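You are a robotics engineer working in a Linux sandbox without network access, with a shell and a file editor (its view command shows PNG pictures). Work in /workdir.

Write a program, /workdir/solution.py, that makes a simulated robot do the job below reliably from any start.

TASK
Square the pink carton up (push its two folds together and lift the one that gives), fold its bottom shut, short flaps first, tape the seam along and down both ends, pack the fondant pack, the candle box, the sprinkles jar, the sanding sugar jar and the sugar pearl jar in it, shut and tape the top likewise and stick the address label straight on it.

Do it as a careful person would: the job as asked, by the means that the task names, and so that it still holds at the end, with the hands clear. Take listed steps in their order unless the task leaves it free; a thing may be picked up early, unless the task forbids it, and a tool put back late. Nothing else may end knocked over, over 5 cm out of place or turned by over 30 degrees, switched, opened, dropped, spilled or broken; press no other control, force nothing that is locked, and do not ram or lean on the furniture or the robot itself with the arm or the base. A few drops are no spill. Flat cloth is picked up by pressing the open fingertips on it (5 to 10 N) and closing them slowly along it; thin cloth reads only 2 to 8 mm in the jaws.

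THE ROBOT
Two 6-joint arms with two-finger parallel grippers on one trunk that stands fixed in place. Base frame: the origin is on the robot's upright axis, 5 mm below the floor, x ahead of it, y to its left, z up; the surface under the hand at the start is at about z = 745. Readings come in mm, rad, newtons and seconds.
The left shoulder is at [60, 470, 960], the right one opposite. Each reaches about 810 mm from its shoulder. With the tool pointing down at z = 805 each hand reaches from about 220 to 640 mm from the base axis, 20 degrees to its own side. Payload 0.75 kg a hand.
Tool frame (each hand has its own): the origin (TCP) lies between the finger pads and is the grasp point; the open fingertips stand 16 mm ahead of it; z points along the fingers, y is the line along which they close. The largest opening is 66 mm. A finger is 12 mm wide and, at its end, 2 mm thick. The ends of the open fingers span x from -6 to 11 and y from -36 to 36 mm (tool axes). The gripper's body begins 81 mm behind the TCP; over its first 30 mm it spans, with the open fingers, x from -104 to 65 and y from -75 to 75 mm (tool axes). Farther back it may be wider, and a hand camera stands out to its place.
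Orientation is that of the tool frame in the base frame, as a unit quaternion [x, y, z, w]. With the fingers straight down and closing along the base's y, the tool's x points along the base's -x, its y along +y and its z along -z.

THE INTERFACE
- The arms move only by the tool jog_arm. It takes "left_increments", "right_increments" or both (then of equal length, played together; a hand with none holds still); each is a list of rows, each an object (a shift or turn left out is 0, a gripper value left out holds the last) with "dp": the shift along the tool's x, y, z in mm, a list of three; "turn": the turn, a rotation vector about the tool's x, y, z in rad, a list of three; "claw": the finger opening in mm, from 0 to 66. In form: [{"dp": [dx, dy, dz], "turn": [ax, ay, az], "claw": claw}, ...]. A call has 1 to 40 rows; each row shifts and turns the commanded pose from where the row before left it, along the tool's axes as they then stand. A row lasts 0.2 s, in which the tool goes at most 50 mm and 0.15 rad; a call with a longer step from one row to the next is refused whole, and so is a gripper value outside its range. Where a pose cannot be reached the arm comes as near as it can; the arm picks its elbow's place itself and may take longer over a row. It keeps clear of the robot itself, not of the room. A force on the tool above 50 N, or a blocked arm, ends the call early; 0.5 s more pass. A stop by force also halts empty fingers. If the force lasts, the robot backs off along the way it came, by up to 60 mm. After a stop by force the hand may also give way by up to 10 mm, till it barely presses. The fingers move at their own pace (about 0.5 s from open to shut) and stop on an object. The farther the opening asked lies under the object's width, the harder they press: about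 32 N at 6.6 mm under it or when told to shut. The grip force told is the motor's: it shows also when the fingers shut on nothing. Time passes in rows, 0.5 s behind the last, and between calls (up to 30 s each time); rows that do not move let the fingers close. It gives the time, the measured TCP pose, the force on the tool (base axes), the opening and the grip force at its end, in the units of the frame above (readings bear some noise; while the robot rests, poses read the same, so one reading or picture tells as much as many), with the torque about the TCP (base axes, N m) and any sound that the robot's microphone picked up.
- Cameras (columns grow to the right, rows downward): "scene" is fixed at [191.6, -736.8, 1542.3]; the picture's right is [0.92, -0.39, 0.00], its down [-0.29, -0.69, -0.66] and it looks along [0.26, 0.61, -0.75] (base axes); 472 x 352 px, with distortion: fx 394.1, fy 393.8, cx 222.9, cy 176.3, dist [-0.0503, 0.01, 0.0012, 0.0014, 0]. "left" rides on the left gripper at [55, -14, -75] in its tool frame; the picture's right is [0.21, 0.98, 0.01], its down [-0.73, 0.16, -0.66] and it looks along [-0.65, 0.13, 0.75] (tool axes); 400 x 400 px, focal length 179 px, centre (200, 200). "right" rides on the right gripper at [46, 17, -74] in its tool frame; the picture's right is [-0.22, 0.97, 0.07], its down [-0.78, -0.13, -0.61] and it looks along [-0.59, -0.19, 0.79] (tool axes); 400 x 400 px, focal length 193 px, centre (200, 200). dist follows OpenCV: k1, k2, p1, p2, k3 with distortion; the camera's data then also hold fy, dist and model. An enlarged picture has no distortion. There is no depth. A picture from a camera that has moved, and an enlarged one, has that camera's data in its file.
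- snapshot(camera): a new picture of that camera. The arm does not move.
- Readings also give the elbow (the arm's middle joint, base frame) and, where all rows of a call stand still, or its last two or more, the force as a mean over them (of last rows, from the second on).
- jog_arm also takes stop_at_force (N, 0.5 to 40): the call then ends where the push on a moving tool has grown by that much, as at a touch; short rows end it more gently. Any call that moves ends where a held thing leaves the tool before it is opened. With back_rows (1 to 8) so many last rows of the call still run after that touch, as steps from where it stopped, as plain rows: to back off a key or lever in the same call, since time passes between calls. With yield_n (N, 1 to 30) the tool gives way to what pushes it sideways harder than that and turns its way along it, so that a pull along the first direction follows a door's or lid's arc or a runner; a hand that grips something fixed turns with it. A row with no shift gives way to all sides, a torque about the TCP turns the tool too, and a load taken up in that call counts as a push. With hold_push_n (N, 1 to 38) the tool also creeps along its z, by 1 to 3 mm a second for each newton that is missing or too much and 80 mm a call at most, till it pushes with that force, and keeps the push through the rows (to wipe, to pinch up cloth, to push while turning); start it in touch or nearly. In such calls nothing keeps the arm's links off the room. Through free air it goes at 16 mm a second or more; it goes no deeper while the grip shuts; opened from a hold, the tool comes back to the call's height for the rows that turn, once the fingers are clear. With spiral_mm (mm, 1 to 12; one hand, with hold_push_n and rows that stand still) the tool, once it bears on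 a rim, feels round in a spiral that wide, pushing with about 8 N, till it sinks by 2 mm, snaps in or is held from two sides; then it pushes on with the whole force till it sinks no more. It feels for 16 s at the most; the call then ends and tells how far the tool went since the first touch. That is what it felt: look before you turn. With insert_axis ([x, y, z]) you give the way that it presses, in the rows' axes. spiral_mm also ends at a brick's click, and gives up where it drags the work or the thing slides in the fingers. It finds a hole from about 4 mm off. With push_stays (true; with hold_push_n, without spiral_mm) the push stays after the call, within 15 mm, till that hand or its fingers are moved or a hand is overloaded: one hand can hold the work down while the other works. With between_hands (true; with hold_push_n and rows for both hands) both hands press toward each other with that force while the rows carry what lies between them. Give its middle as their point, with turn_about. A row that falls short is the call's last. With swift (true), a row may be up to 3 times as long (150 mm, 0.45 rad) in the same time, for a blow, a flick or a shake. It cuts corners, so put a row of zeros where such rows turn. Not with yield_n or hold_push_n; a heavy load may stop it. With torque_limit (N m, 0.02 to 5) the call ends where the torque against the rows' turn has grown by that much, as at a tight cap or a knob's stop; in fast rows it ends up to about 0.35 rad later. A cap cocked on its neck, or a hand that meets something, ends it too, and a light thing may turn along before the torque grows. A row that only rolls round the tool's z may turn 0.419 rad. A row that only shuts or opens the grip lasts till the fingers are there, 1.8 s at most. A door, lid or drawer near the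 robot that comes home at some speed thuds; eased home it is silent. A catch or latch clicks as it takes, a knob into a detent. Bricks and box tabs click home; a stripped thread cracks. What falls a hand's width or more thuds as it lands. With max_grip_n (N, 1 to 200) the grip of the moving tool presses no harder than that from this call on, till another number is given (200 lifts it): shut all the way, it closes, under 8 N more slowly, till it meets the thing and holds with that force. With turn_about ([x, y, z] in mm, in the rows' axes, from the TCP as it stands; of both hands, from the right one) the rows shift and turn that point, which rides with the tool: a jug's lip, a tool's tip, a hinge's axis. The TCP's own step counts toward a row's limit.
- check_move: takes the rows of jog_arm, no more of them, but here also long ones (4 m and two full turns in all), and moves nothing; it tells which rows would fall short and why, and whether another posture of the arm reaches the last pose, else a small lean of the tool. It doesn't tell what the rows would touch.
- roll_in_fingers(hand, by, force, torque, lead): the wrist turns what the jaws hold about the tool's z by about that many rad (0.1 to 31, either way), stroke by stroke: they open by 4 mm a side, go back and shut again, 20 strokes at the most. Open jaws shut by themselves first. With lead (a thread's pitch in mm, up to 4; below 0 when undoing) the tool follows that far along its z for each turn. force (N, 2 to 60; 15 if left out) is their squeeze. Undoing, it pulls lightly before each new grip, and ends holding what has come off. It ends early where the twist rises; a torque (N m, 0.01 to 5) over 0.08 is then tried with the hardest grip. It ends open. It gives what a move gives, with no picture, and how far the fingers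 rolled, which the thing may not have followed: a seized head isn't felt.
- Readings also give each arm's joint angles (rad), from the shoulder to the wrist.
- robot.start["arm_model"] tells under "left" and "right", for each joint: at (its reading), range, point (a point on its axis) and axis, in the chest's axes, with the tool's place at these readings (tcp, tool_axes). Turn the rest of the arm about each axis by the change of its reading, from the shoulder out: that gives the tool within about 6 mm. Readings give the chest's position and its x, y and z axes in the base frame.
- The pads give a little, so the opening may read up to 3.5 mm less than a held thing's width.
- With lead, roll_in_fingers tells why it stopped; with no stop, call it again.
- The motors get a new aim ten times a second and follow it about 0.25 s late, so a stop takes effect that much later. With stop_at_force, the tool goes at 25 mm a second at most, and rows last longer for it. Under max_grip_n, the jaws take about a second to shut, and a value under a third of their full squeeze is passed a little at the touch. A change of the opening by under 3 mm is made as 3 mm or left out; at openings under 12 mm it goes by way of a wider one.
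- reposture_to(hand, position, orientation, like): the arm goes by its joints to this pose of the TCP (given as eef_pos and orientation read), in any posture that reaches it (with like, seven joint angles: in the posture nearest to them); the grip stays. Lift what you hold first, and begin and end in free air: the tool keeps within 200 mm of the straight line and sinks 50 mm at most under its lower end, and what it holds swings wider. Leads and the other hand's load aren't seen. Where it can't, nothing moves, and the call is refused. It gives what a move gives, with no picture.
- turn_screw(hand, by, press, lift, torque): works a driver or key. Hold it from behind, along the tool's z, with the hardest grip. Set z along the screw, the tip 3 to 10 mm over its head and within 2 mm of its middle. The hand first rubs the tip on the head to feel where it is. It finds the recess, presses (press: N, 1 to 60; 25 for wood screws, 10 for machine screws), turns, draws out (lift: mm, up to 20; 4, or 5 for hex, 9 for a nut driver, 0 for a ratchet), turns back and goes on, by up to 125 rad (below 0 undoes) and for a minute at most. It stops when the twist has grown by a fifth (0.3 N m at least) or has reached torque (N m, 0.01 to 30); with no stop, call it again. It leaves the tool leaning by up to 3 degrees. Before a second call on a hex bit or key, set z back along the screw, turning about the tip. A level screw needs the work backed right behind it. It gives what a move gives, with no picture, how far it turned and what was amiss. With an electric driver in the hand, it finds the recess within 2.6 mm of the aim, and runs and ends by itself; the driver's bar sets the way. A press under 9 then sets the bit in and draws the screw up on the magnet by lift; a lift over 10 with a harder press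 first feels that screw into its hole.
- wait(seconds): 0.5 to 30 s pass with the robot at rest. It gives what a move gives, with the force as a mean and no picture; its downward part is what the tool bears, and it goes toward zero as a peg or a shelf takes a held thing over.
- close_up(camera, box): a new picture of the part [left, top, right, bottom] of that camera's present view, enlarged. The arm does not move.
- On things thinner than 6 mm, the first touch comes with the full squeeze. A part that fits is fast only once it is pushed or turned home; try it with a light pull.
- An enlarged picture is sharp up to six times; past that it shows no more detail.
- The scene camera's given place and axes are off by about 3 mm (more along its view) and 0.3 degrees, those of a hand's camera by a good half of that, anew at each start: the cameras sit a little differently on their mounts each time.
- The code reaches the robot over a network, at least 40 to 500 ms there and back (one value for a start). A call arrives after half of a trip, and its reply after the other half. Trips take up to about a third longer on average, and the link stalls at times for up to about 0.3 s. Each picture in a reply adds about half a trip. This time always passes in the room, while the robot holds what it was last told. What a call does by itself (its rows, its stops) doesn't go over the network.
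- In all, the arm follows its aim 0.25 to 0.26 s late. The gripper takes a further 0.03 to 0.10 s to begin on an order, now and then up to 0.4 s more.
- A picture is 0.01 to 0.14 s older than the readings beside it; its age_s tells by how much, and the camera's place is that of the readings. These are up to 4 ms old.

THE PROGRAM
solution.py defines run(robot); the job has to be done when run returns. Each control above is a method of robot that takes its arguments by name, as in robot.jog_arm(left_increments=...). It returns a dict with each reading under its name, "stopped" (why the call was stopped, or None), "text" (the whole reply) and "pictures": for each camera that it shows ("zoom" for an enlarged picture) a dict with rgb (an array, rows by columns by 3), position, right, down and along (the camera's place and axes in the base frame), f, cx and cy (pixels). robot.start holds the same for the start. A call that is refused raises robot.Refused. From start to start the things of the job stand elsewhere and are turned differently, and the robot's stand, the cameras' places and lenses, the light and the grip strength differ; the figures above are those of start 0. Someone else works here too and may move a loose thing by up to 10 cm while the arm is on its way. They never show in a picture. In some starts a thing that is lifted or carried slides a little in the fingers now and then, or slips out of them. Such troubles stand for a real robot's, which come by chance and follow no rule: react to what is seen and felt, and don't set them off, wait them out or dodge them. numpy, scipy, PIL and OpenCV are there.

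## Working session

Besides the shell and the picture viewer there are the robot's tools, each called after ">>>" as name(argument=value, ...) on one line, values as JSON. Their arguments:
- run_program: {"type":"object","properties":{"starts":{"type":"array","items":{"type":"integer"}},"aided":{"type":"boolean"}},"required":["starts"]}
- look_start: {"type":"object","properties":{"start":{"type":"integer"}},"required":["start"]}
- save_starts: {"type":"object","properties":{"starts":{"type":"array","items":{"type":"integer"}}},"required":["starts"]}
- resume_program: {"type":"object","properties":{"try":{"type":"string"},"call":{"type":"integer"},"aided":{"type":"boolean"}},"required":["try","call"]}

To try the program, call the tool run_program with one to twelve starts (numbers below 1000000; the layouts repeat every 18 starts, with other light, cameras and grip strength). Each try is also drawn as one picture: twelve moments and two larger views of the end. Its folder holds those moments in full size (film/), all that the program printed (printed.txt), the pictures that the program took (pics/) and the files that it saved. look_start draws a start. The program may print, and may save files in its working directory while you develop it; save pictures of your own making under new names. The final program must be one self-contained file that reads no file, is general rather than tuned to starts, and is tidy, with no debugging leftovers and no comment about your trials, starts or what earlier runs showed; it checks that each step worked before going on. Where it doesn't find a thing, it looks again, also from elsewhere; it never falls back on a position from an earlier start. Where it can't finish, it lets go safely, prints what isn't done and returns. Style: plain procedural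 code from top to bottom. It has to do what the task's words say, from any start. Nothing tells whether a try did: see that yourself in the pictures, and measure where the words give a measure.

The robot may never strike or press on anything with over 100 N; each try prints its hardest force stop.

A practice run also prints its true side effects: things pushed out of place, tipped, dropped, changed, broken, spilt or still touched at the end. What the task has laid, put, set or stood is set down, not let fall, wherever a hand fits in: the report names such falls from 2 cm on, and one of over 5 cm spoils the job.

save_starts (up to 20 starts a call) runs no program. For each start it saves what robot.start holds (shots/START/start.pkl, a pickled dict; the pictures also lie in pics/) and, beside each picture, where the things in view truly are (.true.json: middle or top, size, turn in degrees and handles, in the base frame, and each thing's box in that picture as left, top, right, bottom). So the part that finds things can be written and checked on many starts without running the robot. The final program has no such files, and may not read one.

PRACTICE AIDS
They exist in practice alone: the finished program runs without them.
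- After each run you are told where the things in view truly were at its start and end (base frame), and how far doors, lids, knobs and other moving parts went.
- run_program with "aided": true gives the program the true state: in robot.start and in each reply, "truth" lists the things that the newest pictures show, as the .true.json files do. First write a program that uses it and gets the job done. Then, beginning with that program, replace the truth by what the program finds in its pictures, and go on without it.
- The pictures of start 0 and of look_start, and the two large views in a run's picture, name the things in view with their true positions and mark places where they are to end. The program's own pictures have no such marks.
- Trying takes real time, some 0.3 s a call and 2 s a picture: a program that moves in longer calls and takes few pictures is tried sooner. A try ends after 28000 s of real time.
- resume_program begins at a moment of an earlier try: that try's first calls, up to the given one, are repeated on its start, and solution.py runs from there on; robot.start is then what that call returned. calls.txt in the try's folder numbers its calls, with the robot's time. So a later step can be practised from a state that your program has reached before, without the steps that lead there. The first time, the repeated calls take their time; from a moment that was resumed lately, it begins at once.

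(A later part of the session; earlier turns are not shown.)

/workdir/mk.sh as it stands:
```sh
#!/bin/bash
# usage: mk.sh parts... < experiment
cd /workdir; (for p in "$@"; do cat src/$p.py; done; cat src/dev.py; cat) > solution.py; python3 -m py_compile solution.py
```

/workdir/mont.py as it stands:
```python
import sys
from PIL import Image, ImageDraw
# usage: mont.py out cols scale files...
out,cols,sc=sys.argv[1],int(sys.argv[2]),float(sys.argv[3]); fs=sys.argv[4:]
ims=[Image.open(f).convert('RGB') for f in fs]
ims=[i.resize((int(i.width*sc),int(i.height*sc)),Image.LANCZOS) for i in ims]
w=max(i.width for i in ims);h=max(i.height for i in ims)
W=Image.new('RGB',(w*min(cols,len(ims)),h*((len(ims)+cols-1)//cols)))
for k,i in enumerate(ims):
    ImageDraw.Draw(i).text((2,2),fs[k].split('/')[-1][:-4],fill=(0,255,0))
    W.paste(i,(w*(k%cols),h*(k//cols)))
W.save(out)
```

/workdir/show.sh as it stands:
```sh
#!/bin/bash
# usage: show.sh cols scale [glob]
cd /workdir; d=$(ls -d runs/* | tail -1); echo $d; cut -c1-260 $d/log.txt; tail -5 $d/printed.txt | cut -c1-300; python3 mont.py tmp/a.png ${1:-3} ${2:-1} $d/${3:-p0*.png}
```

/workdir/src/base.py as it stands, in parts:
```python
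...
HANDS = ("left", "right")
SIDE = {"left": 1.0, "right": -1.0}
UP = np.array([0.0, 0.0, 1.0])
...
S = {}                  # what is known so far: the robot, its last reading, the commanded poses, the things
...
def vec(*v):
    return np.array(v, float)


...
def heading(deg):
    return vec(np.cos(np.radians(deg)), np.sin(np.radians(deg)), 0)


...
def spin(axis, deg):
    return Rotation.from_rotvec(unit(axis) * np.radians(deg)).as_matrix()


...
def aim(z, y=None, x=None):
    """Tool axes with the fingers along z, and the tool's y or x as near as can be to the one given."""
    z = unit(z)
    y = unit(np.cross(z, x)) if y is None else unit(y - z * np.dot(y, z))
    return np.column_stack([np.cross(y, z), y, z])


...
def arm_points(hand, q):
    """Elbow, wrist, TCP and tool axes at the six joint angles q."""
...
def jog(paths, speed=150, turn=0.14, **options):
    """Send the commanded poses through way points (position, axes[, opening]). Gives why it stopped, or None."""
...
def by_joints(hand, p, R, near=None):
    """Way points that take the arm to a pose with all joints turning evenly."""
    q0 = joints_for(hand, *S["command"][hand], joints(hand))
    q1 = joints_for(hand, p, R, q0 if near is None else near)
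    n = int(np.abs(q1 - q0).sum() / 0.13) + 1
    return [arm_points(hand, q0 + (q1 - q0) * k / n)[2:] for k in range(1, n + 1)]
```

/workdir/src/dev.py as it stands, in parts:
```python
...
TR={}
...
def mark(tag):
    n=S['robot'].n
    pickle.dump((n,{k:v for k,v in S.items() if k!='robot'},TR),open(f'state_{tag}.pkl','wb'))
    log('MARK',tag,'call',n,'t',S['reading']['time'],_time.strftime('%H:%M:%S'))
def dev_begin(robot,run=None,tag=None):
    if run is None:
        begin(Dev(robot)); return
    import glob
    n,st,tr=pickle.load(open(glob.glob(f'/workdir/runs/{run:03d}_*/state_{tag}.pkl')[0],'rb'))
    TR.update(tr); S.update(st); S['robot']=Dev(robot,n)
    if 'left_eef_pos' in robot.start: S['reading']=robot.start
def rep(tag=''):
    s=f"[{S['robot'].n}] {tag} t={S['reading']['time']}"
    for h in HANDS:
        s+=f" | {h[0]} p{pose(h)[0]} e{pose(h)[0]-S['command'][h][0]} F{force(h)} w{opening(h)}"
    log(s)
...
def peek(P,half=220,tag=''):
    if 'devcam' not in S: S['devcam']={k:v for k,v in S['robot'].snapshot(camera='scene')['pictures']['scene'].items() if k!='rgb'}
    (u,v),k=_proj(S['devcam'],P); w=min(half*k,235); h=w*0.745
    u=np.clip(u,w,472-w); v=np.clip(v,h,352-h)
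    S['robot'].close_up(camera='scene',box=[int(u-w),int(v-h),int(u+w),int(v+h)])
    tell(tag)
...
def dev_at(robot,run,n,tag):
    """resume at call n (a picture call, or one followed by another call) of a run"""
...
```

```bash
cd /workdir; ./show.sh 3 0.9
```

```text
runs/013_start6
[14]  t=27.3 | l p[338.6  -4.  776.3] e[ -0.8 -21.9  36.2] F[-6.9 -0.1 29.4] w50.0 | r p[ 618.  -254.3  910. ] e[0.2 1.7 6.7] F[ 1.6 -0.5  7.1] w22.1
[15]  TRUE bbf=0 fbf=-0 lbf=0 btf=0 ftf=0 ltf=0 bw=178 lw=2 carton:[439 -86 744] y-91 t2 inside:[395 -89 821] y-91 tNone pe gun:[ 605 -264  859] y178 t91
[16]  t=29.7 | l p[339.6   2.8 761.4] e[  0.2 -15.1  21.3] F[-2.8  0.4 15.8] w49.6 | r p[ 567.6 -256.3  893.5] e[-0.2 -0.3 -9.8] F[17.  -0.9 -2.8] w23.2
[17]  TRUE bbf=0 fbf=-0 lbf=0 btf=0 ltf=0 bw=178 lw=2 carton:[441 -86 740] y-92 t0 inside:[396 -85 817] y-92 tNone pe gun:[ 553 -267  848] y-179 t88
[18]  t=32.3 | l p[339.6   2.8 761.4] e[  0.2 -15.1  21.3] F[-2.3 -0.4 17.1] w49.6 | r p[ 508.7 -255.3  883. ] e[ 0.9  0.7 -5.3] F[12.5  0.1  0.2] w24.2
[19]  TRUE bbf=0 fbf=-0 lbf=0 btf=0 ltf=0 bw=178 lw=2 carton:[441 -86 740] y-92 t0 inside:[396 -85 817] y-92 tNone pe gun:[ 493 -264  840] y-179 t87
MARK laid call 19 t 32.3 11:22:51
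[20]  t=36.0 | l p[339.6   2.8 761.4] e[  0.2 -15.1  21.3] F[-3.8 -1.3 16.2] w49.6 | r p[ 488.6 -257.2  966.3] e[  0.8  -1.2 -17. ] F[10.7  1.4 -8.8] w21.7
[21]  TRUE bbf=0 fbf=-0 lbf=0 btf=0 ftf=0 ltf=0 bw=178 lw=2 carton:[441 -86 740] y-92 t0 inside:[396 -85 817] y-92 tNone pe gun:[ 482 -264  917] y177 t91
[22]  t=38.4 | l p[339.6   2.8 761.4] e[  0.2 -15.1  21.3] F[-1.6  0.  16.9] w49.6 | r p[ 440.  -259.3  980. ] e[  2.2  -3.3 -13.3] F[11.9  1.2 -7.7] w21.7
[23]  TRUE bbf=0 fbf=-0 lbf=0 btf=0 ftf=0 ltf=0 bw=178 lw=2 carton:[441 -86 740] y-92 t0 inside:[396 -85 817] y-92 tNone pe gun:[ 433 -265  931] y177 t91
[24]  t=41.7 | l p[339.6   2.9 761.4] e[  0.2 -15.   21.3] F[-2.3 -1.1 16.5] w49.6 | r p[ 508.  -254.5  932.6] e[-2.1  1.5 -8.9] F[-13.6  -0.9  -1.6] w21.7
[25]  TRUE bbf=0 fbf=-0 lbf=0 btf=0 ftf=0 ltf=0 bw=178 lw=2 carton:[441 -86 740] y-92 t0 inside:[396 -85 817] y-92 tNone pe gun:[ 475 -265  898] y-179 t91
```

View /workdir/tmp/a.png

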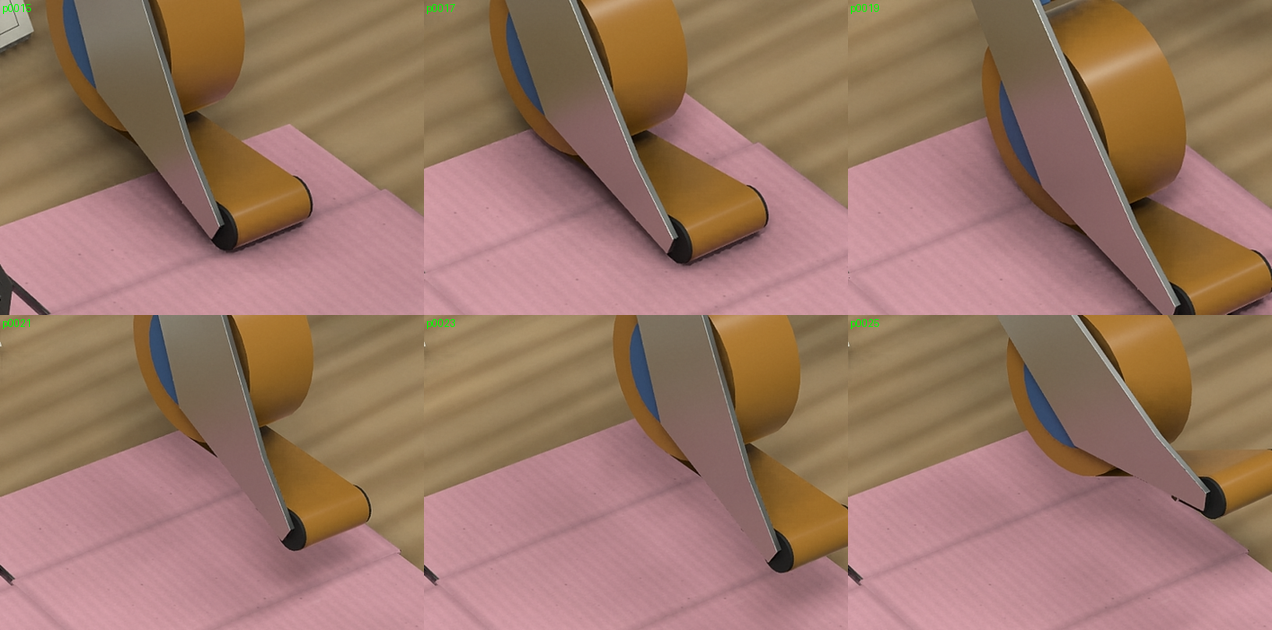

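```bash
cd /workdir; ./mk.sh base <<'E'
def run(robot):
    dev_at(robot,12,13,'laid'); T=S['T']
    d=vec(1,0,0)*-1
    def gun(P,phi):
        f=np.radians(phi); u=-UP*np.cos(f)+d*np.sin(f); R=aim(vec(0,1,0),x=-u)
        return P-R@vec(-194,-33.5,-4),R@spin([0,1,0],-27)
    P=vec(530,-260,T+11+12.5); V=P+50*d
    for phi,A,B in ((-8,P,P+100*d),(-8,P+100*d,P),(-35,P,P+100*d)):
        jog({'right':[gun(A+40*UP,phi)]},speed=100)
        jog({'right':[gun(A-30*UP,phi)]},speed=40); rep(phi)
        jog({'right':[gun(B-30*UP,phi)]},speed=40); rep(); peek(V,150)
        jog({'right':[gun(B+60*UP,phi)]},speed=40); rep(); peek(V,150)
E
```

```text
(no output)
```

>>> resume_program(try="012_start6", call=13, aided=true)

```text
start 6: the program ran to its end; ended at 58 s after 18 calls; force stops 0; side effects: order carton left bottom is still touched; order gun is still touched; picture: runs/014_start6/film.png
truly, at the start (base frame, mm): pink carton middle [432.0, -75.0, 740.0], turned -91.0 degrees; fondant pack middle [306.0, 216.0, 754.0], turned 5.0 degrees; pink carton inside top [387.0, -74.0, 817.0], turned -91.0 degrees; candle box middle [445.0, 245.0, 751.0], turned 86.0 degrees; sprinkles jar middle [333.0, 128.0, 772.0], turned -109.0 degrees; sanding sugar jar middle [458.0, 92.0, 772.0], turned 113.0 degrees; sugar pearl jar middle [368.0, 320.0, 772.0], turned 46.0 degrees; address label middle [582.0, 206.0, 813.0], turned -80.0 degrees; pink carton left bottom flap middle [348.0, -38.0, 747.0], turned to 0.0 degrees (shut 90.0, open 0.0); pink carton front bottom flap middle [343.0, -73.0, 740.0], turned to 0.0 degrees (shut 90.0, open 0.0); pink carton back bottom flap middle [339.0, -223.0, 749.0], turned to 0.0 degrees (shut 90.0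, open 0.0); pink carton left wall middle [433.0, -40.0, 747.0], turned to 2.0 degrees (shut 90.0, open 0.0); pink carton back wall middle [428.0, -225.0, 749.0], turned to 178.0 degrees (shut 90.0, open 0.0); pink carton left top flap middle [518.0, -42.0, 747.0], turned to 0.0 degrees (shut 90.0, open 0.0); pink carton front top flap middle [521.0, -78.0, 740.0], turned to 0.0 degrees (shut 90.0, open 0.0); label feeder middle [608.0, 210.0, 776.0], turned -80.0 degrees
truly, at the end (base frame, mm): pink carton middle [441.0, -86.0, 740.0], turned -92.0 degrees; fondant pack middle [306.0, 217.0, 754.0], turned 6.0 degrees; pink carton inside top [396.0, -85.0, 817.0], turned -92.0 degrees; candle box middle [445.0, 245.0, 751.0], turned 86.0 degrees; sprinkles jar middle [359.0, 156.0, 760.0], turned 161.0 degrees; sanding sugar jar middle [458.0, 92.0, 772.0], turned 113.0 degrees; sugar pearl jar middle [368.0, 320.0, 772.0], turned 46.0 degrees; address label middle [582.0, 206.0, 813.0], turned -80.0 degrees; pink carton left bottom flap middle [357.0, -48.0, 746.0], turned to 0.5 degrees (shut 90.0, open 0.0); blue tape gun middle [393.0, -262.0, 959.0], turned 2.0 degrees; pink carton front bottom flap middle [352.0, -83.0, 740.0], turned to -0.0 degrees (shut 90.0, open 0.0); pink carton left wall middle [442.0, -51.0, 747.0], turned to 2.0 degrees (shut 90.0, open 0.0); pink carton left top flap middle [527.0, -53.0, 747.0], turned to -0.0 degrees (shut 90.0, open 0.0); pink carton front top flap middle [530.0, -88.0, 740.0], turned to 0.1 degrees (shut 90.0, open 0.0); pink carton back bottom flap middle [348.0, -233.0, 749.0], turned to 0.0 degrees (shut 90.0, open 0.0); pink carton back wall middle [437.0, -236.0, 749.0], turned to 178.0 degrees (shut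 90.0, open 0.0)
truly, parts that move: pink carton left bottom flap turns from 90 (shut) to 0 (open) degrees: 0 at the start, 0 to 0.5 on the way, 0.5 at the end; pink carton front bottom flap turns from 90 (shut) to 0 (open) degrees: 0 at the start, 0 to 0 on the way, -0 at the end; pink carton back bottom flap turns from 90 (shut) to 0 (open) degrees: 0 at the start, 0 to 0 on the way, 0 at the end; pink carton left wall turns from 90 (shut) to 0 (open) degrees: 2 at the start, 2 to 2 on the way, 2 at the end; pink carton back wall turns from 90 (shut) to 0 (open) degrees: 178 at the start, 178 to 178 on the way, 178 at the end; pink carton left top flap turns from 90 (shut) to 0 (open) degrees: 0 at the start, 0 to 0 on the way, -0 at the end; pink carton front top flap turns from 90 (shut) to 0 (open) degrees: 0 at the start, 0 to 0.1 on the way, 0.1 at the end; pink carton back top flap turns from 90 (shut) to 0 (open) degrees: 0 at the start, 0 to 0.6 on the way, 0.6 at the end
```

```bash
cd /workdir; ./show.sh 3 0.9 | grep -v TRUE
```

```text
runs/014_start6
[15] -8 t=29.0 | l p[336.4  -5.1 775. ] e[ -3.  -23.   34.9] F[-7.4 -0.9 27.8] w50.0 | r p[ 540.  -253.4  949.3] e[ 3.8  2.6 20. ] F[ 2.1 -2.6 14.6] w22.0
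[16]  t=32.3 | l p[339.8   2.8 761.3] e[  0.4 -15.1  21.2] F[-1.8 -0.8 17. ] w49.6 | r p[ 447.  -252.7  950.2] e[10.8  3.3 20.9] F[ 7.9 -0.2 15.3] w22.1
[18]  t=35.8 | l p[339.7   2.9 761.3] e[  0.3 -15.   21.2] F[-2.  -0.8 16.5] w49.7 | r p[ 432.4 -257.1 1003.7] e[ -3.8  -1.1 -15.6] F[  1.8   2.2 -10.3] w22.0
[21] -8 t=39.5 | l p[339.8   2.9 761.3] e[  0.4 -15.   21.2] F[-2.1 -1.4 16.1] w49.4 | r p[ 441.9 -253.1  948.5] e[ 5.7  2.9 19.2] F[ 2.1 -0.8 16.3] w22.5
[22]  t=42.8 | l p[339.8   2.9 761.3] e[  0.4 -15.   21.2] F[-1.6 -1.6 16.4] w49.6 | r p[ 530.7 -249.6  935.5] e[-5.5  6.4  6.2] F[-10.9   0.1   5.7] w25.2
[24]  t=46.2 | l p[339.8   2.9 761.3] e[  0.4 -15.   21.2] F[-2.3 -0.1 17.3] w49.7 | r p[ 531.1 -255.9  995.7] e[ -5.1   0.1 -23.6] F[  1.1   0.8 -10.6] w22.5
[27] -35 t=50.6 | l p[339.9   3.  761.2] e[  0.5 -14.9  21.1] F[-1.4 -1.  16.2] w49.3 | r p[ 450.5 -254.4  927.6] e[ 4.3  1.6 17. ] F[-0.5  0.4 11.9] w23.0
[28]  t=53.9 | l p[339.9   3.  761.3] e[  0.5 -14.9  21.2] F[-2.  -1.5 16.7] w49.6 | r p[ 353.5 -255.4  917.3] e[7.3 0.6 6.7] F[6.3 0.3 3.2] w24.1
[30]  t=57.3 | l p[339.9   3.  761.3] e[  0.5 -14.9  21.2] F[-1.9 -0.6 16.7] w49.6 | r p[ 340.7 -257.3  988.9] e[ -5.5  -1.3 -11.7] F[  0.8   1.7 -10.9] w21.7
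```

View /workdir/tmp/a.png

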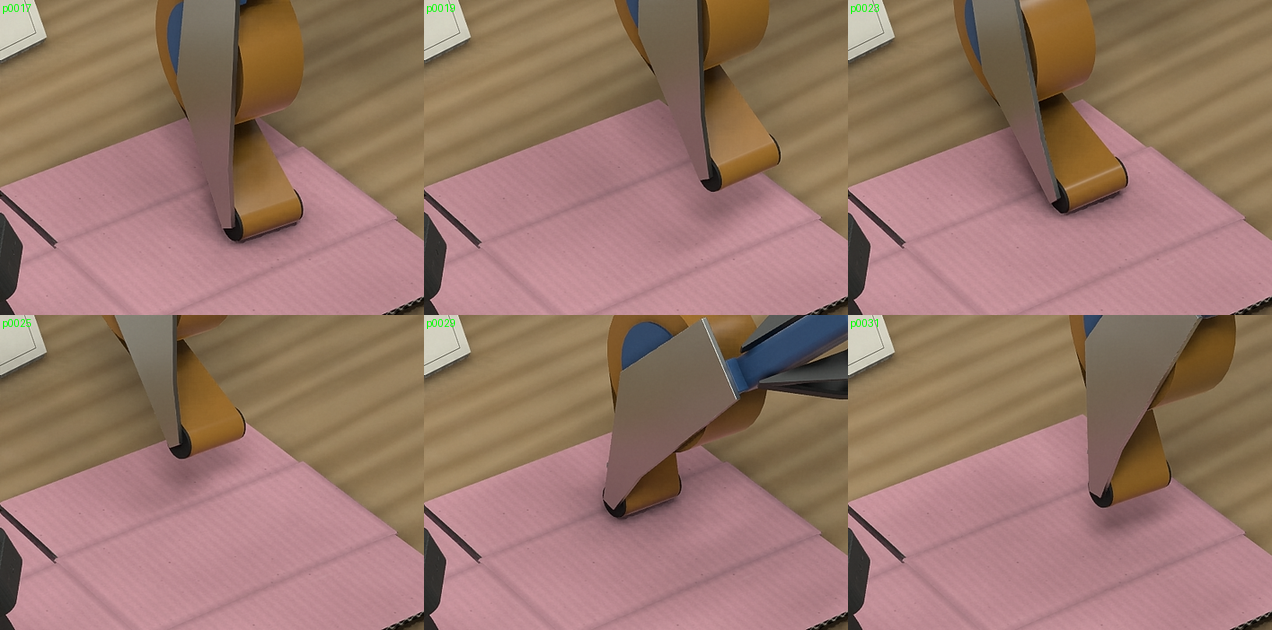

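```bash
cd /workdir; ./mk.sh base <<'E'
def run(robot):
    dev_at(robot,12,13,'laid'); T=S['T']
    d=vec(1,0,0)*-1
    def gun(P,phi):
        f=np.radians(phi); u=-UP*np.cos(f)+d*np.sin(f); R=aim(vec(0,1,0),x=-u)
        return P-R@vec(-194,-33.5,-4),R@spin([0,1,0],-27)
    pl,RL=S['command']['left']
    jog({'left':[(pl+150*UP,RL),(pl+vec(-50,200,250),RL)]})
    P=vec(500,-42,T+9+12.5); V=P+50*d
    for phi,A,B in ((-8,P,P+120*d),(15,P,P+120*d),(-35,P,P+120*d)):
        jog({'right':[gun(A+60*UP,phi)]},speed=100)
        jog({'right':[gun(A-25*UP,phi)]},speed=40); rep(phi)
        jog({'right':[gun(B-25*UP,phi)]},speed=40); rep(); peek(V,150)
        jog({'right':[gun(B+60*UP+40*d,phi)]},speed=40); rep(); peek(V,150)
E
```

```text
(no output)
```

>>> resume_program(try="012_start6", call=13, aided=true)

```text
start 6: the program ran to its end; ended at 68 s after 19 calls; force stops 0; side effects: order gun is still touched; picture: runs/015_start6/film.png
truly, at the start (base frame, mm): pink carton middle [432.0, -75.0, 740.0], turned -91.0 degrees; fondant pack middle [306.0, 216.0, 754.0], turned 5.0 degrees; pink carton inside top [387.0, -74.0, 817.0], turned -91.0 degrees; candle box middle [445.0, 245.0, 751.0], turned 86.0 degrees; sprinkles jar middle [333.0, 128.0, 772.0], turned -109.0 degrees; sanding sugar jar middle [458.0, 92.0, 772.0], turned 113.0 degrees; sugar pearl jar middle [368.0, 320.0, 772.0], turned 46.0 degrees; address label middle [582.0, 206.0, 813.0], turned -80.0 degrees; pink carton left bottom flap middle [348.0, -38.0, 747.0], turned to 0.0 degrees (shut 90.0, open 0.0); pink carton front bottom flap middle [343.0, -73.0, 740.0], turned to 0.0 degrees (shut 90.0, open 0.0); pink carton back bottom flap middle [339.0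, -223.0, 749.0], turned to 0.0 degrees (shut 90.0, open 0.0); pink carton left wall middle [433.0, -40.0, 747.0], turned to 2.0 degrees (shut 90.0, open 0.0); pink carton back wall middle [428.0, -225.0, 749.0], turned to 178.0 degrees (shut 90.0, open 0.0); pink carton left top flap middle [518.0, -42.0, 747.0], turned to 0.0 degrees (shut 90.0, open 0.0); pink carton front top flap middle [521.0, -78.0, 740.0], turned to 0.0 degrees (shut 90.0, open 0.0); label feeder middle [608.0, 210.0, 776.0], turned -80.0 degrees
truly, at the end (base frame, mm): pink carton middle [439.0, -86.0, 740.0], turned -91.0 degrees; fondant pack middle [306.0, 216.0, 754.0], turned 5.0 degrees; pink carton inside top [395.0, -86.0, 817.0], turned -91.0 degrees; candle box middle [445.0, 245.0, 751.0], turned 86.0 degrees; sprinkles jar middle [338.0, 135.0, 772.0], turned -104.0 degrees; sanding sugar jar middle [458.0, 92.0, 772.0], turned 113.0 degrees; sugar pearl jar middle [368.0, 320.0, 772.0], turned 46.0 degrees; address label middle [582.0, 206.0, 813.0], turned -80.0 degrees; blue tape gun middle [304.0, -41.0, 952.0], turned 8.0 degrees; pink carton left bottom flap middle [355.0, -50.0, 746.0], turned to 0.4 degrees (shut 90.0, open 0.0); pink carton front bottom flap middle [350.0, -85.0, 740.0], turned to 0.0 degrees (shut 90.0, open 0.0); pink carton left wall middle [440.0, -51.0, 747.0], turned to 2.0 degrees (shut 90.0, open 0.0); pink carton back bottom flap middle [348.0, -235.0, 749.0], turned to 0.0 degrees (shut 90.0, open 0.0); pink carton back wall middle [437.0, -236.0, 749.0], turned to 178.0 degrees (shut 90.0, open 0.0); pink carton left top flap middle [525.0, -52.0, 746.0], turned to 0.3 degrees (shut 90.0, open 0.0); pink carton front top flap middle [528.0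, -88.0, 740.0], turned to 0.0 degrees (shut 90.0, open 0.0)
truly, parts that move: pink carton left bottom flap turns from 90 (shut) to 0 (open) degrees: 0 at the start, 0 to 0.5 on the way, 0.4 at the end; pink carton front bottom flap turns from 90 (shut) to 0 (open) degrees: 0 at the start, 0 to 0 on the way, 0 at the end; pink carton back bottom flap turns from 90 (shut) to 0 (open) degrees: 0 at the start, 0 to 0 on the way, 0 at the end; pink carton left wall turns from 90 (shut) to 0 (open) degrees: 2 at the start, 2 to 2 on the way, 2 at the end; pink carton back wall turns from 90 (shut) to 0 (open) degrees: 178 at the start, 178 to 178 on the way, 178 at the end; pink carton left top flap turns from 90 (shut) to 0 (open) degrees: 0 at the start, 0 to 0.3 on the way, 0.3 at the end; pink carton front top flap turns from 90 (shut) to 0 (open) degrees: 0 at the start, 0 to 0.1 on the way, 0 at the end; pink carton back top flap turns from 90 (shut) to 0 (open) degrees: 0 at the start, 0 to 0 on the way, 0 at the end
```

```bash
cd /workdir; ./show.sh 3 0.8 | grep -v TRUE | cut -c1-20,85-
```

```text
runs/015_start6
[16] -8 t=34.4 | l pr p[510.3 -36.3 950.3] e[ 4.1  1.7 18. ] F[ 2.1  0.7 10.6] w21.8
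[17]  t=38.1 | l p[2p[393.4 -36.3 947.6] e[ 7.2  1.7 15.3] F[7.1 3.5 7.8] w21.7
[19]  t=41.4 | l p[2p[ 349.1  -39.5 1003.2] e[  2.9  -1.5 -14.1] F[ 9.8  7.8 -6.4] w21.7
  [21] right hand oue arm is stretched; short by 12.0 mm and 0.017 rad)
[22] 15 t=47.9 | l pr p[572.4 -36.4 916.4] e[-10.2   1.6   2.2] F[14.   6.8  3.9] w22.3
[23]  t=51.8 | l p[2p[454.1 -37.7 907.3] e[-8.5  0.3 -6.9] F[10.4  6.2 -2.8] w22.7
[25]  t=55.2 | l p[2p[413.4 -38.7 980.1] e[ -9.2  -0.7 -19.1] F[12.   7.1 -8. ] w21.8
[28] -35 t=60.5 | l  r p[408.1 -32.7 932.3] e[-8.1  5.3 18.7] F[-3.3 -4.  11.4] w21.8
[29]  t=64.2 | l p[2p[291.8 -32.2 922.7] e[-4.4  5.8  9.1] F[5.1 4.2 4.1] w23.0
[31]  t=67.6 | l p[2p[245.1 -41.  980.9] e[-11.1  -3.  -17.7] F[  3.7   5.4 -10.4] w21.7
```

View /workdir/tmp/a.png

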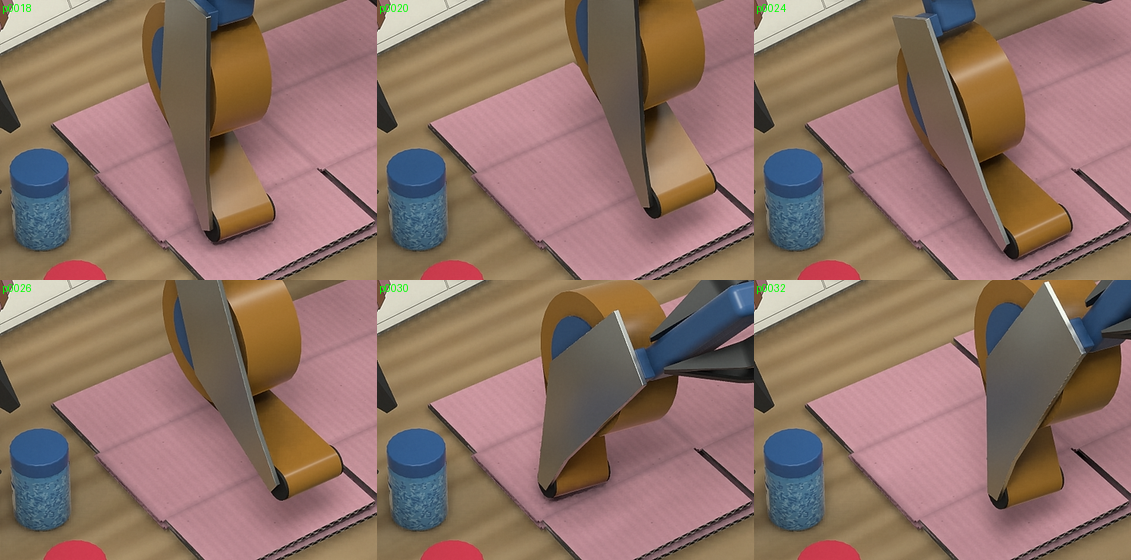

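```bash
cd /workdir; ./mk.sh base <<'E'
def run(robot):
    dev_begin(robot)
    t=TR['inside']; a=heading(t['yaw']); b=np.cross(UP,a); T=t['top'][2]-78
    C=vec(*t['top'][:2],T)+44.5*b; S.update(C=C,a=a,b=b,T=T); mark('s')
    rng=np.random.default_rng(1)
    for h in HANDS:
        o=HANDS[1-HANDS.index(h)]
        jog({o:[(vec(300,400*SIDE[o],1050),aim(-UP,y=vec(0,1,0)))]})
        k=0
        while k<14:
            q=rng.uniform([0.2,-0.2,0.5,-1.2,0.3,-1.5],[1.1,1.0,2.2,1.2,1.9,2.5]); _,w,p,R=arm_points(h,q)
            look=R@vec(-.57,0,.81); hit=p+look*(T-p[2])/look[2]
            if not(T+130<p[2]<T+300 and 230<p[0]<560 and w[2]>T+230 and look[2]<-0.4 and np.linalg.norm(hit-(C+60*a)-R[:,0]*-90)<90): continue
            jog({h:[(*x,66) for x in by_joints(h,p,R,q)]},speed=200); S['robot'].snapshot(camera=h); k+=1
        R=aim(-UP+0.5*a*SIDE[h],x=-b); P=C+(-60*a if h=='left' else 150*a)
        jog({h:[(*x,0) for x in by_joints(h,P+120*UP,R,vec(0,0,1,0,1,0))]+[(P+50*UP,R)]})
        for dz in (20,10,0,-10):
            jog({h:[(P+dz*UP,R)]},speed=50); S['robot'].wait(seconds=0.6)
        for d in (a,-a,b,-b):
            for m in (8,16): jog({h:[(P-10*UP+m*d,R)]},speed=50); S['robot'].wait(seconds=0.6)
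        jog({h:[(P+200*UP,R)]})
    S['robot'].wait(seconds=0.6)
E
```

```text
(no output)
```

>>> run_program(starts=[6,9,24], aided=true)

```text
start 6: the program ran to its end; ended at 262 s after 115 calls; force stops 0; side effects: none; picture: runs/016_start6/film.png
truly, at the start (base frame, mm): pink carton middle [432.0, -75.0, 740.0], turned -91.0 degrees; fondant pack middle [306.0, 216.0, 754.0], turned 5.0 degrees; pink carton inside top [387.0, -74.0, 817.0], turned -91.0 degrees; candle box middle [445.0, 245.0, 751.0], turned 86.0 degrees; sprinkles jar middle [333.0, 128.0, 772.0], turned -109.0 degrees; sanding sugar jar middle [458.0, 92.0, 772.0], turned 113.0 degrees; sugar pearl jar middle [368.0, 320.0, 772.0], turned 46.0 degrees; address label middle [582.0, 206.0, 813.0], turned -80.0 degrees; pink carton left bottom flap middle [348.0, -38.0, 747.0], turned to 0.0 degrees (shut 90.0, open 0.0); pink carton front bottom flap middle [343.0, -73.0, 740.0], turned to 0.0 degrees (shut 90.0, open 0.0); pink carton back bottom flap middle [339.0, -223.0, 749.0], turned to 0.0 degrees (shut 90.0, open 0.0); pink carton left wall middle [433.0, -40.0, 747.0], turned to 2.0 degrees (shut 90.0, open 0.0); pink carton back wall middle [428.0, -225.0, 749.0], turned to 178.0 degrees (shut 90.0, open 0.0); pink carton left top flap middle [518.0, -42.0, 747.0], turned to 0.0 degrees (shut 90.0, open 0.0); pink carton front top flap middle [521.0, -78.0, 740.0], turned to 0.0 degrees (shut 90.0, open 0.0); label feeder middle [608.0, 210.0, 776.0], turned -80.0 degrees
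truly, at the end (base frame, mm): fondant pack middle [306.0, 216.0, 754.0], turned 5.0 degrees; pink carton inside top [372.0, -33.0, 817.0], turned -93.0 degrees; candle box middle [445.0, 245.0, 751.0], turned 86.0 degrees; sprinkles jar middle [333.0, 128.0, 772.0], turned -109.0 degrees; sanding sugar jar middle [458.0, 129.0, 760.0], turned 171.0 degrees; sugar pearl jar middle [368.0, 320.0, 772.0], turned 46.0 degrees; address label middle [582.0, 206.0, 813.0], turned -80.0 degrees; pink carton back wall middle [409.0, -185.0, 749.0], turned to 178.0 degrees (shut 90.0, open 0.0); pink carton back top flap middle [498.0, -189.0, 749.0], turned to 0.0 degrees (shut 90.0, open 0.0); pink carton back bottom flap middle [320.0, -180.0, 749.0], turned to 0.0 degrees (shut 90.0, open 0.0); pink carton front top flap middle [506.0, -40.0, 740.0], turned to 0.0 degrees (shut 90.0, open 0.0); pink carton front bottom flap middle [328.0, -30.0, 740.0], turned to 0.0 degrees (shut 90.0, open 0.0); pink carton left wall middle [419.0, 0.0, 747.0], turned to 2.0 degrees (shut 90.0, open 0.0); pink carton left top flap middle [504.0, -4.0, 747.0], turned to 0.0 degrees (shut 90.0, open 0.0); pink carton left bottom flap middle [334.0, 5.0, 747.0], turned to 0.0 degrees (shut 90.0, open 0.0); blue tape gun middle [593.0, -430.0, 767.0], turned 30.0 degrees
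truly, parts that move: pink carton left bottom flap turns from 90 (shut) to 0 (open) degrees: 0 at the start, 0 to 0 on the way, 0 at the end; pink carton front bottom flap turns from 90 (shut) to 0 (open) degrees: 0 at the start, 0 to 0 on the way, 0 at the end; pink carton back bottom flap turns from 90 (shut) to 0 (open) degrees: 0 at the start, 0 to 0 on the way, 0 at the end; pink carton left wall turns from 90 (shut) to 0 (open) degrees: 2 at the start, 2 to 2 on the way, 2 at the end; pink carton back wall turns from 90 (shut) to 0 (open) degrees: 178 at the start, 178 to 178 on the way, 178 at the end; pink carton left top flap turns from 90 (shut) to 0 (open) degrees: 0 at the start, 0 to 0 on the way, 0 at the end; pink carton front top flap turns from 90 (shut) to 0 (open) degrees: 0 at the start, 0 to 0 on the way, 0 at the end; pink carton back top flap turns from 90 (shut) to 0 (open) degrees: 0 at the start, 0 to 0 on the way, 0 at the end

start 9: the program ran to its end; ended at 239 s after 112 calls; force stops 0; side effects: none; picture: runs/016_start9/film.png
truly, at the start (base frame, mm): pink carton middle [425.0, -63.0, 740.0], turned -88.0 degrees; fondant pack middle [375.0, 172.0, 755.0], turned -84.0 degrees; pink carton inside top [380.0, -64.0, 817.0], turned -88.0 degrees; candle box middle [498.0, 151.0, 751.0], turned 51.0 degrees; sprinkles jar middle [570.0, 39.0, 773.0], turned 97.0 degrees; sanding sugar jar middle [391.0, 341.0, 773.0], turned 51.0 degrees; sugar pearl jar middle [522.0, 279.0, 773.0], turned 36.0 degrees; address label middle [623.0, 199.0, 814.0], turned -99.0 degrees; pink carton left bottom flap middle [339.0, -31.0, 747.0], turned to 0.0 degrees (shut 90.0, open 0.0); pink carton front bottom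 flap middle [336.0, -66.0, 740.0], turned to 0.0 degrees (shut 90.0, open 0.0); pink carton back bottom flap middle [341.0, -216.0, 750.0], turned to 0.0 degrees (shut 90.0, open 0.0); pink carton left wall middle [423.0, -28.0, 747.0], turned to 2.0 degrees (shut 90.0, open 0.0); pink carton back wall middle [430.0, -213.0, 750.0], turned to 178.0 degrees (shut 90.0, open 0.0); pink carton left top flap middle [508.0, -25.0, 747.0], turned to 0.0 degrees (shut 90.0, open 0.0); pink carton front top flap middle [513.0, -60.0, 740.0], turned to 0.0 degrees (shut 90.0, open 0.0); pink carton back top flap middle [519.0, -209.0, 750.0], turned to 0.0 degrees (shut 90.0, open 0.0)
truly, at the end (base frame, mm): fondant pack middle [375.0, 172.0, 755.0], turned -84.0 degrees; pink carton inside top [362.0, -59.0, 817.0], turned -91.0 degrees; candle box middle [498.0, 151.0, 751.0], turned 51.0 degrees; sprinkles jar middle [583.0, 38.0, 773.0], turned 105.0 degrees; sanding sugar jar middle [391.0, 341.0, 773.0], turned 51.0 degrees; sugar pearl jar middle [522.0, 279.0, 773.0], turned 36.0 degrees; address label middle [623.0, 199.0, 814.0], turned -99.0 degrees; pink carton back wall middle [404.0, -210.0, 750.0], turned to 178.0 degrees (shut 90.0, open 0.0); pink carton back top flap middle [493.0, -211.0, 750.0], turned to 0.0 degrees (shut 90.0, open 0.0); pink carton back bottom flap middle [316.0, -209.0, 750.0], turned to 0.0 degrees (shut 90.0, open 0.0); pink carton front top flap middle [496.0, -61.0, 740.0], turned to 0.0 degrees (shut 90.0, open 0.0); pink carton left wall middle [407.0, -25.0, 747.0], turned to 2.0 degrees (shut 90.0, open 0.0); pink carton front bottom flap middle [318.0, -59.0, 740.0], turned to 0.0 degrees (shut 90.0, open 0.0); pink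 carton left top flap middle [492.0, -26.0, 747.0], turned to 0.0 degrees (shut 90.0, open 0.0); pink carton left bottom flap middle [322.0, -24.0, 747.0], turned to 0.0 degrees (shut 90.0, open 0.0); blue tape gun middle [549.0, -460.0, 768.0], turned -16.0 degrees
truly, parts that move: pink carton left bottom flap turns from 90 (shut) to 0 (open) degrees: 0 at the start, 0 to 0 on the way, 0 at the end; pink carton front bottom flap turns from 90 (shut) to 0 (open) degrees: 0 at the start, 0 to 0 on the way, 0 at the end; pink carton back bottom flap turns from 90 (shut) to 0 (open) degrees: 0 at the start, 0 to 0 on the way, 0 at the end; pink carton left wall turns from 90 (shut) to 0 (open) degrees: 2 at the start, 2 to 2 on the way, 2 at the end; pink carton back wall turns from 90 (shut) to 0 (open) degrees: 178 at the start, 178 to 178 on the way, 178 at the end; pink carton left top flap turns from 90 (shut) to 0 (open) degrees: 0 at the start, 0 to 0 on the way, 0 at the end; pink carton front top flap turns from 90 (shut) to 0 (open) degrees: 0 at the start, 0 to 0 on the way, 0 at the end; pink carton back top flap turns from 90 (shut) to 0 (open) degrees: 0 at the start, 0 to 0 on the way, 0 at the end

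start 24: the program ran to its end; ended at 246 s after 115 calls; force stops 0; side effects: none; picture: runs/016_start24/film.png
truly, at the start (base frame, mm): pink carton middle [432.0, -75.0, 740.0], turned -91.0 degrees; fondant pack middle [306.0, 216.0, 754.0], turned 5.0 degrees; pink carton inside top [387.0, -74.0, 817.0], turned -91.0 degrees; candle box middle [445.0, 245.0, 751.0], turned 86.0 degrees; sprinkles jar middle [333.0, 128.0, 772.0], turned -109.0 degrees; sanding sugar jar middle [458.0, 92.0, 772.0], turned 113.0 degrees; sugar pearl jar middle [368.0, 320.0, 772.0], turned 46.0 degrees; address label middle [582.0, 206.0, 813.0], turned -80.0 degrees; label feeder middle [608.0, 210.0, 776.0], turned -80.0 degrees; pink carton left bottom flap middle [348.0, -38.0, 747.0], turned to 0.0 degrees (shut 90.0, open 0.0); pink carton front bottom flap middle [343.0, -73.0, 740.0], turned to 0.0 degrees (shut 90.0, open 0.0); pink carton back bottom flap middle [339.0, -223.0, 749.0], turned to 0.0 degrees (shut 90.0, open 0.0); pink carton left wall middle [433.0, -40.0, 747.0], turned to 2.0 degrees (shut 90.0, open 0.0); pink carton right bottom flap middle [342.0, -258.0, 743.0], turned to -0.0 degrees (shut 90.0, open 0.0); pink carton back wall middle [428.0, -225.0, 749.0], turned to 178.0 degrees (shut 90.0, open 0.0); pink carton right wall middle [427.0, -261.0, 743.0], turned to 2.0 degrees (shut 90.0, open 0.0)
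truly, at the end (base frame, mm): fondant pack middle [306.0, 216.0, 754.0], turned 5.0 degrees; pink carton inside top [382.0, -41.0, 817.0], turned -94.0 degrees; candle box middle [445.0, 245.0, 751.0], turned 86.0 degrees; sprinkles jar middle [333.0, 128.0, 772.0], turned -109.0 degrees; sanding sugar jar middle [457.0, 117.0, 760.0], turned 172.0 degrees; sugar pearl jar middle [368.0, 320.0, 772.0], turned 46.0 degrees; address label middle [582.0, 206.0, 813.0], turned -80.0 degrees; pink carton back wall middle [415.0, -193.0, 749.0], turned to 178.0 degrees (shut 90.0, open 0.0); pink carton right wall middle [413.0, -229.0, 743.0], turned to 2.0 degrees (shut 90.0, open 0.0); pink carton back top flap middle [504.0, -200.0, 749.0], turned to 0.0 degrees (shut 90.0, open 0.0); pink carton right top flap middle [497.0, -235.0, 743.0], turned to 0.1 degrees (shut 90.0, open 0.0); pink carton back bottom flap middle [327.0, -187.0, 749.0], turned to 0.0 degrees (shut 90.0, open 0.0); pink carton right bottom flap middle [328.0, -222.0, 743.0], turned to 0.1 degrees (shut 90.0, open 0.0); pink carton front top flap middle [516.0, -51.0, 740.0], turned to 0.0 degrees (shut 90.0, open 0.0); pink carton front bottom flap middle [338.0, -37.0, 740.0], turned to 0.0 degrees (shut 90.0, open 0.0); pink carton left wall middle [430.0, -9.0, 747.0], turned to 2.0 degrees (shut 90.0, open 0.0)
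truly, parts that move: pink carton left bottom flap turns from 90 (shut) to 0 (open) degrees: 0 at the start, 0 to 0 on the way, 0 at the end; pink carton front bottom flap turns from 90 (shut) to 0 (open) degrees: 0 at the start, 0 to 0 on the way, 0 at the end; pink carton back bottom flap turns from 90 (shut) to 0 (open) degrees: 0 at the start, 0 to 0 on the way, 0 at the end; pink carton left wall turns from 90 (shut) to 0 (open) degrees: 2 at the start, 2 to 2 on the way, 2 at the end; pink carton right bottom flap turns from 90 (shut) to 0 (open) degrees: -0 at the start, -0 to 0.1 on the way, 0.1 at the end; pink carton back wall turns from 90 (shut) to 0 (open) degrees: 178 at the start, 178 to 178 on the way, 178 at the end; pink carton right wall turns from 90 (shut) to 0 (open) degrees: 2 at the start, 2 to 2 on the way, 2 at the end; pink carton right top flap turns from 90 (shut) to 0 (open) degrees: -0 at the start, -0 to 0.1 on the way, 0.1 at the end
```

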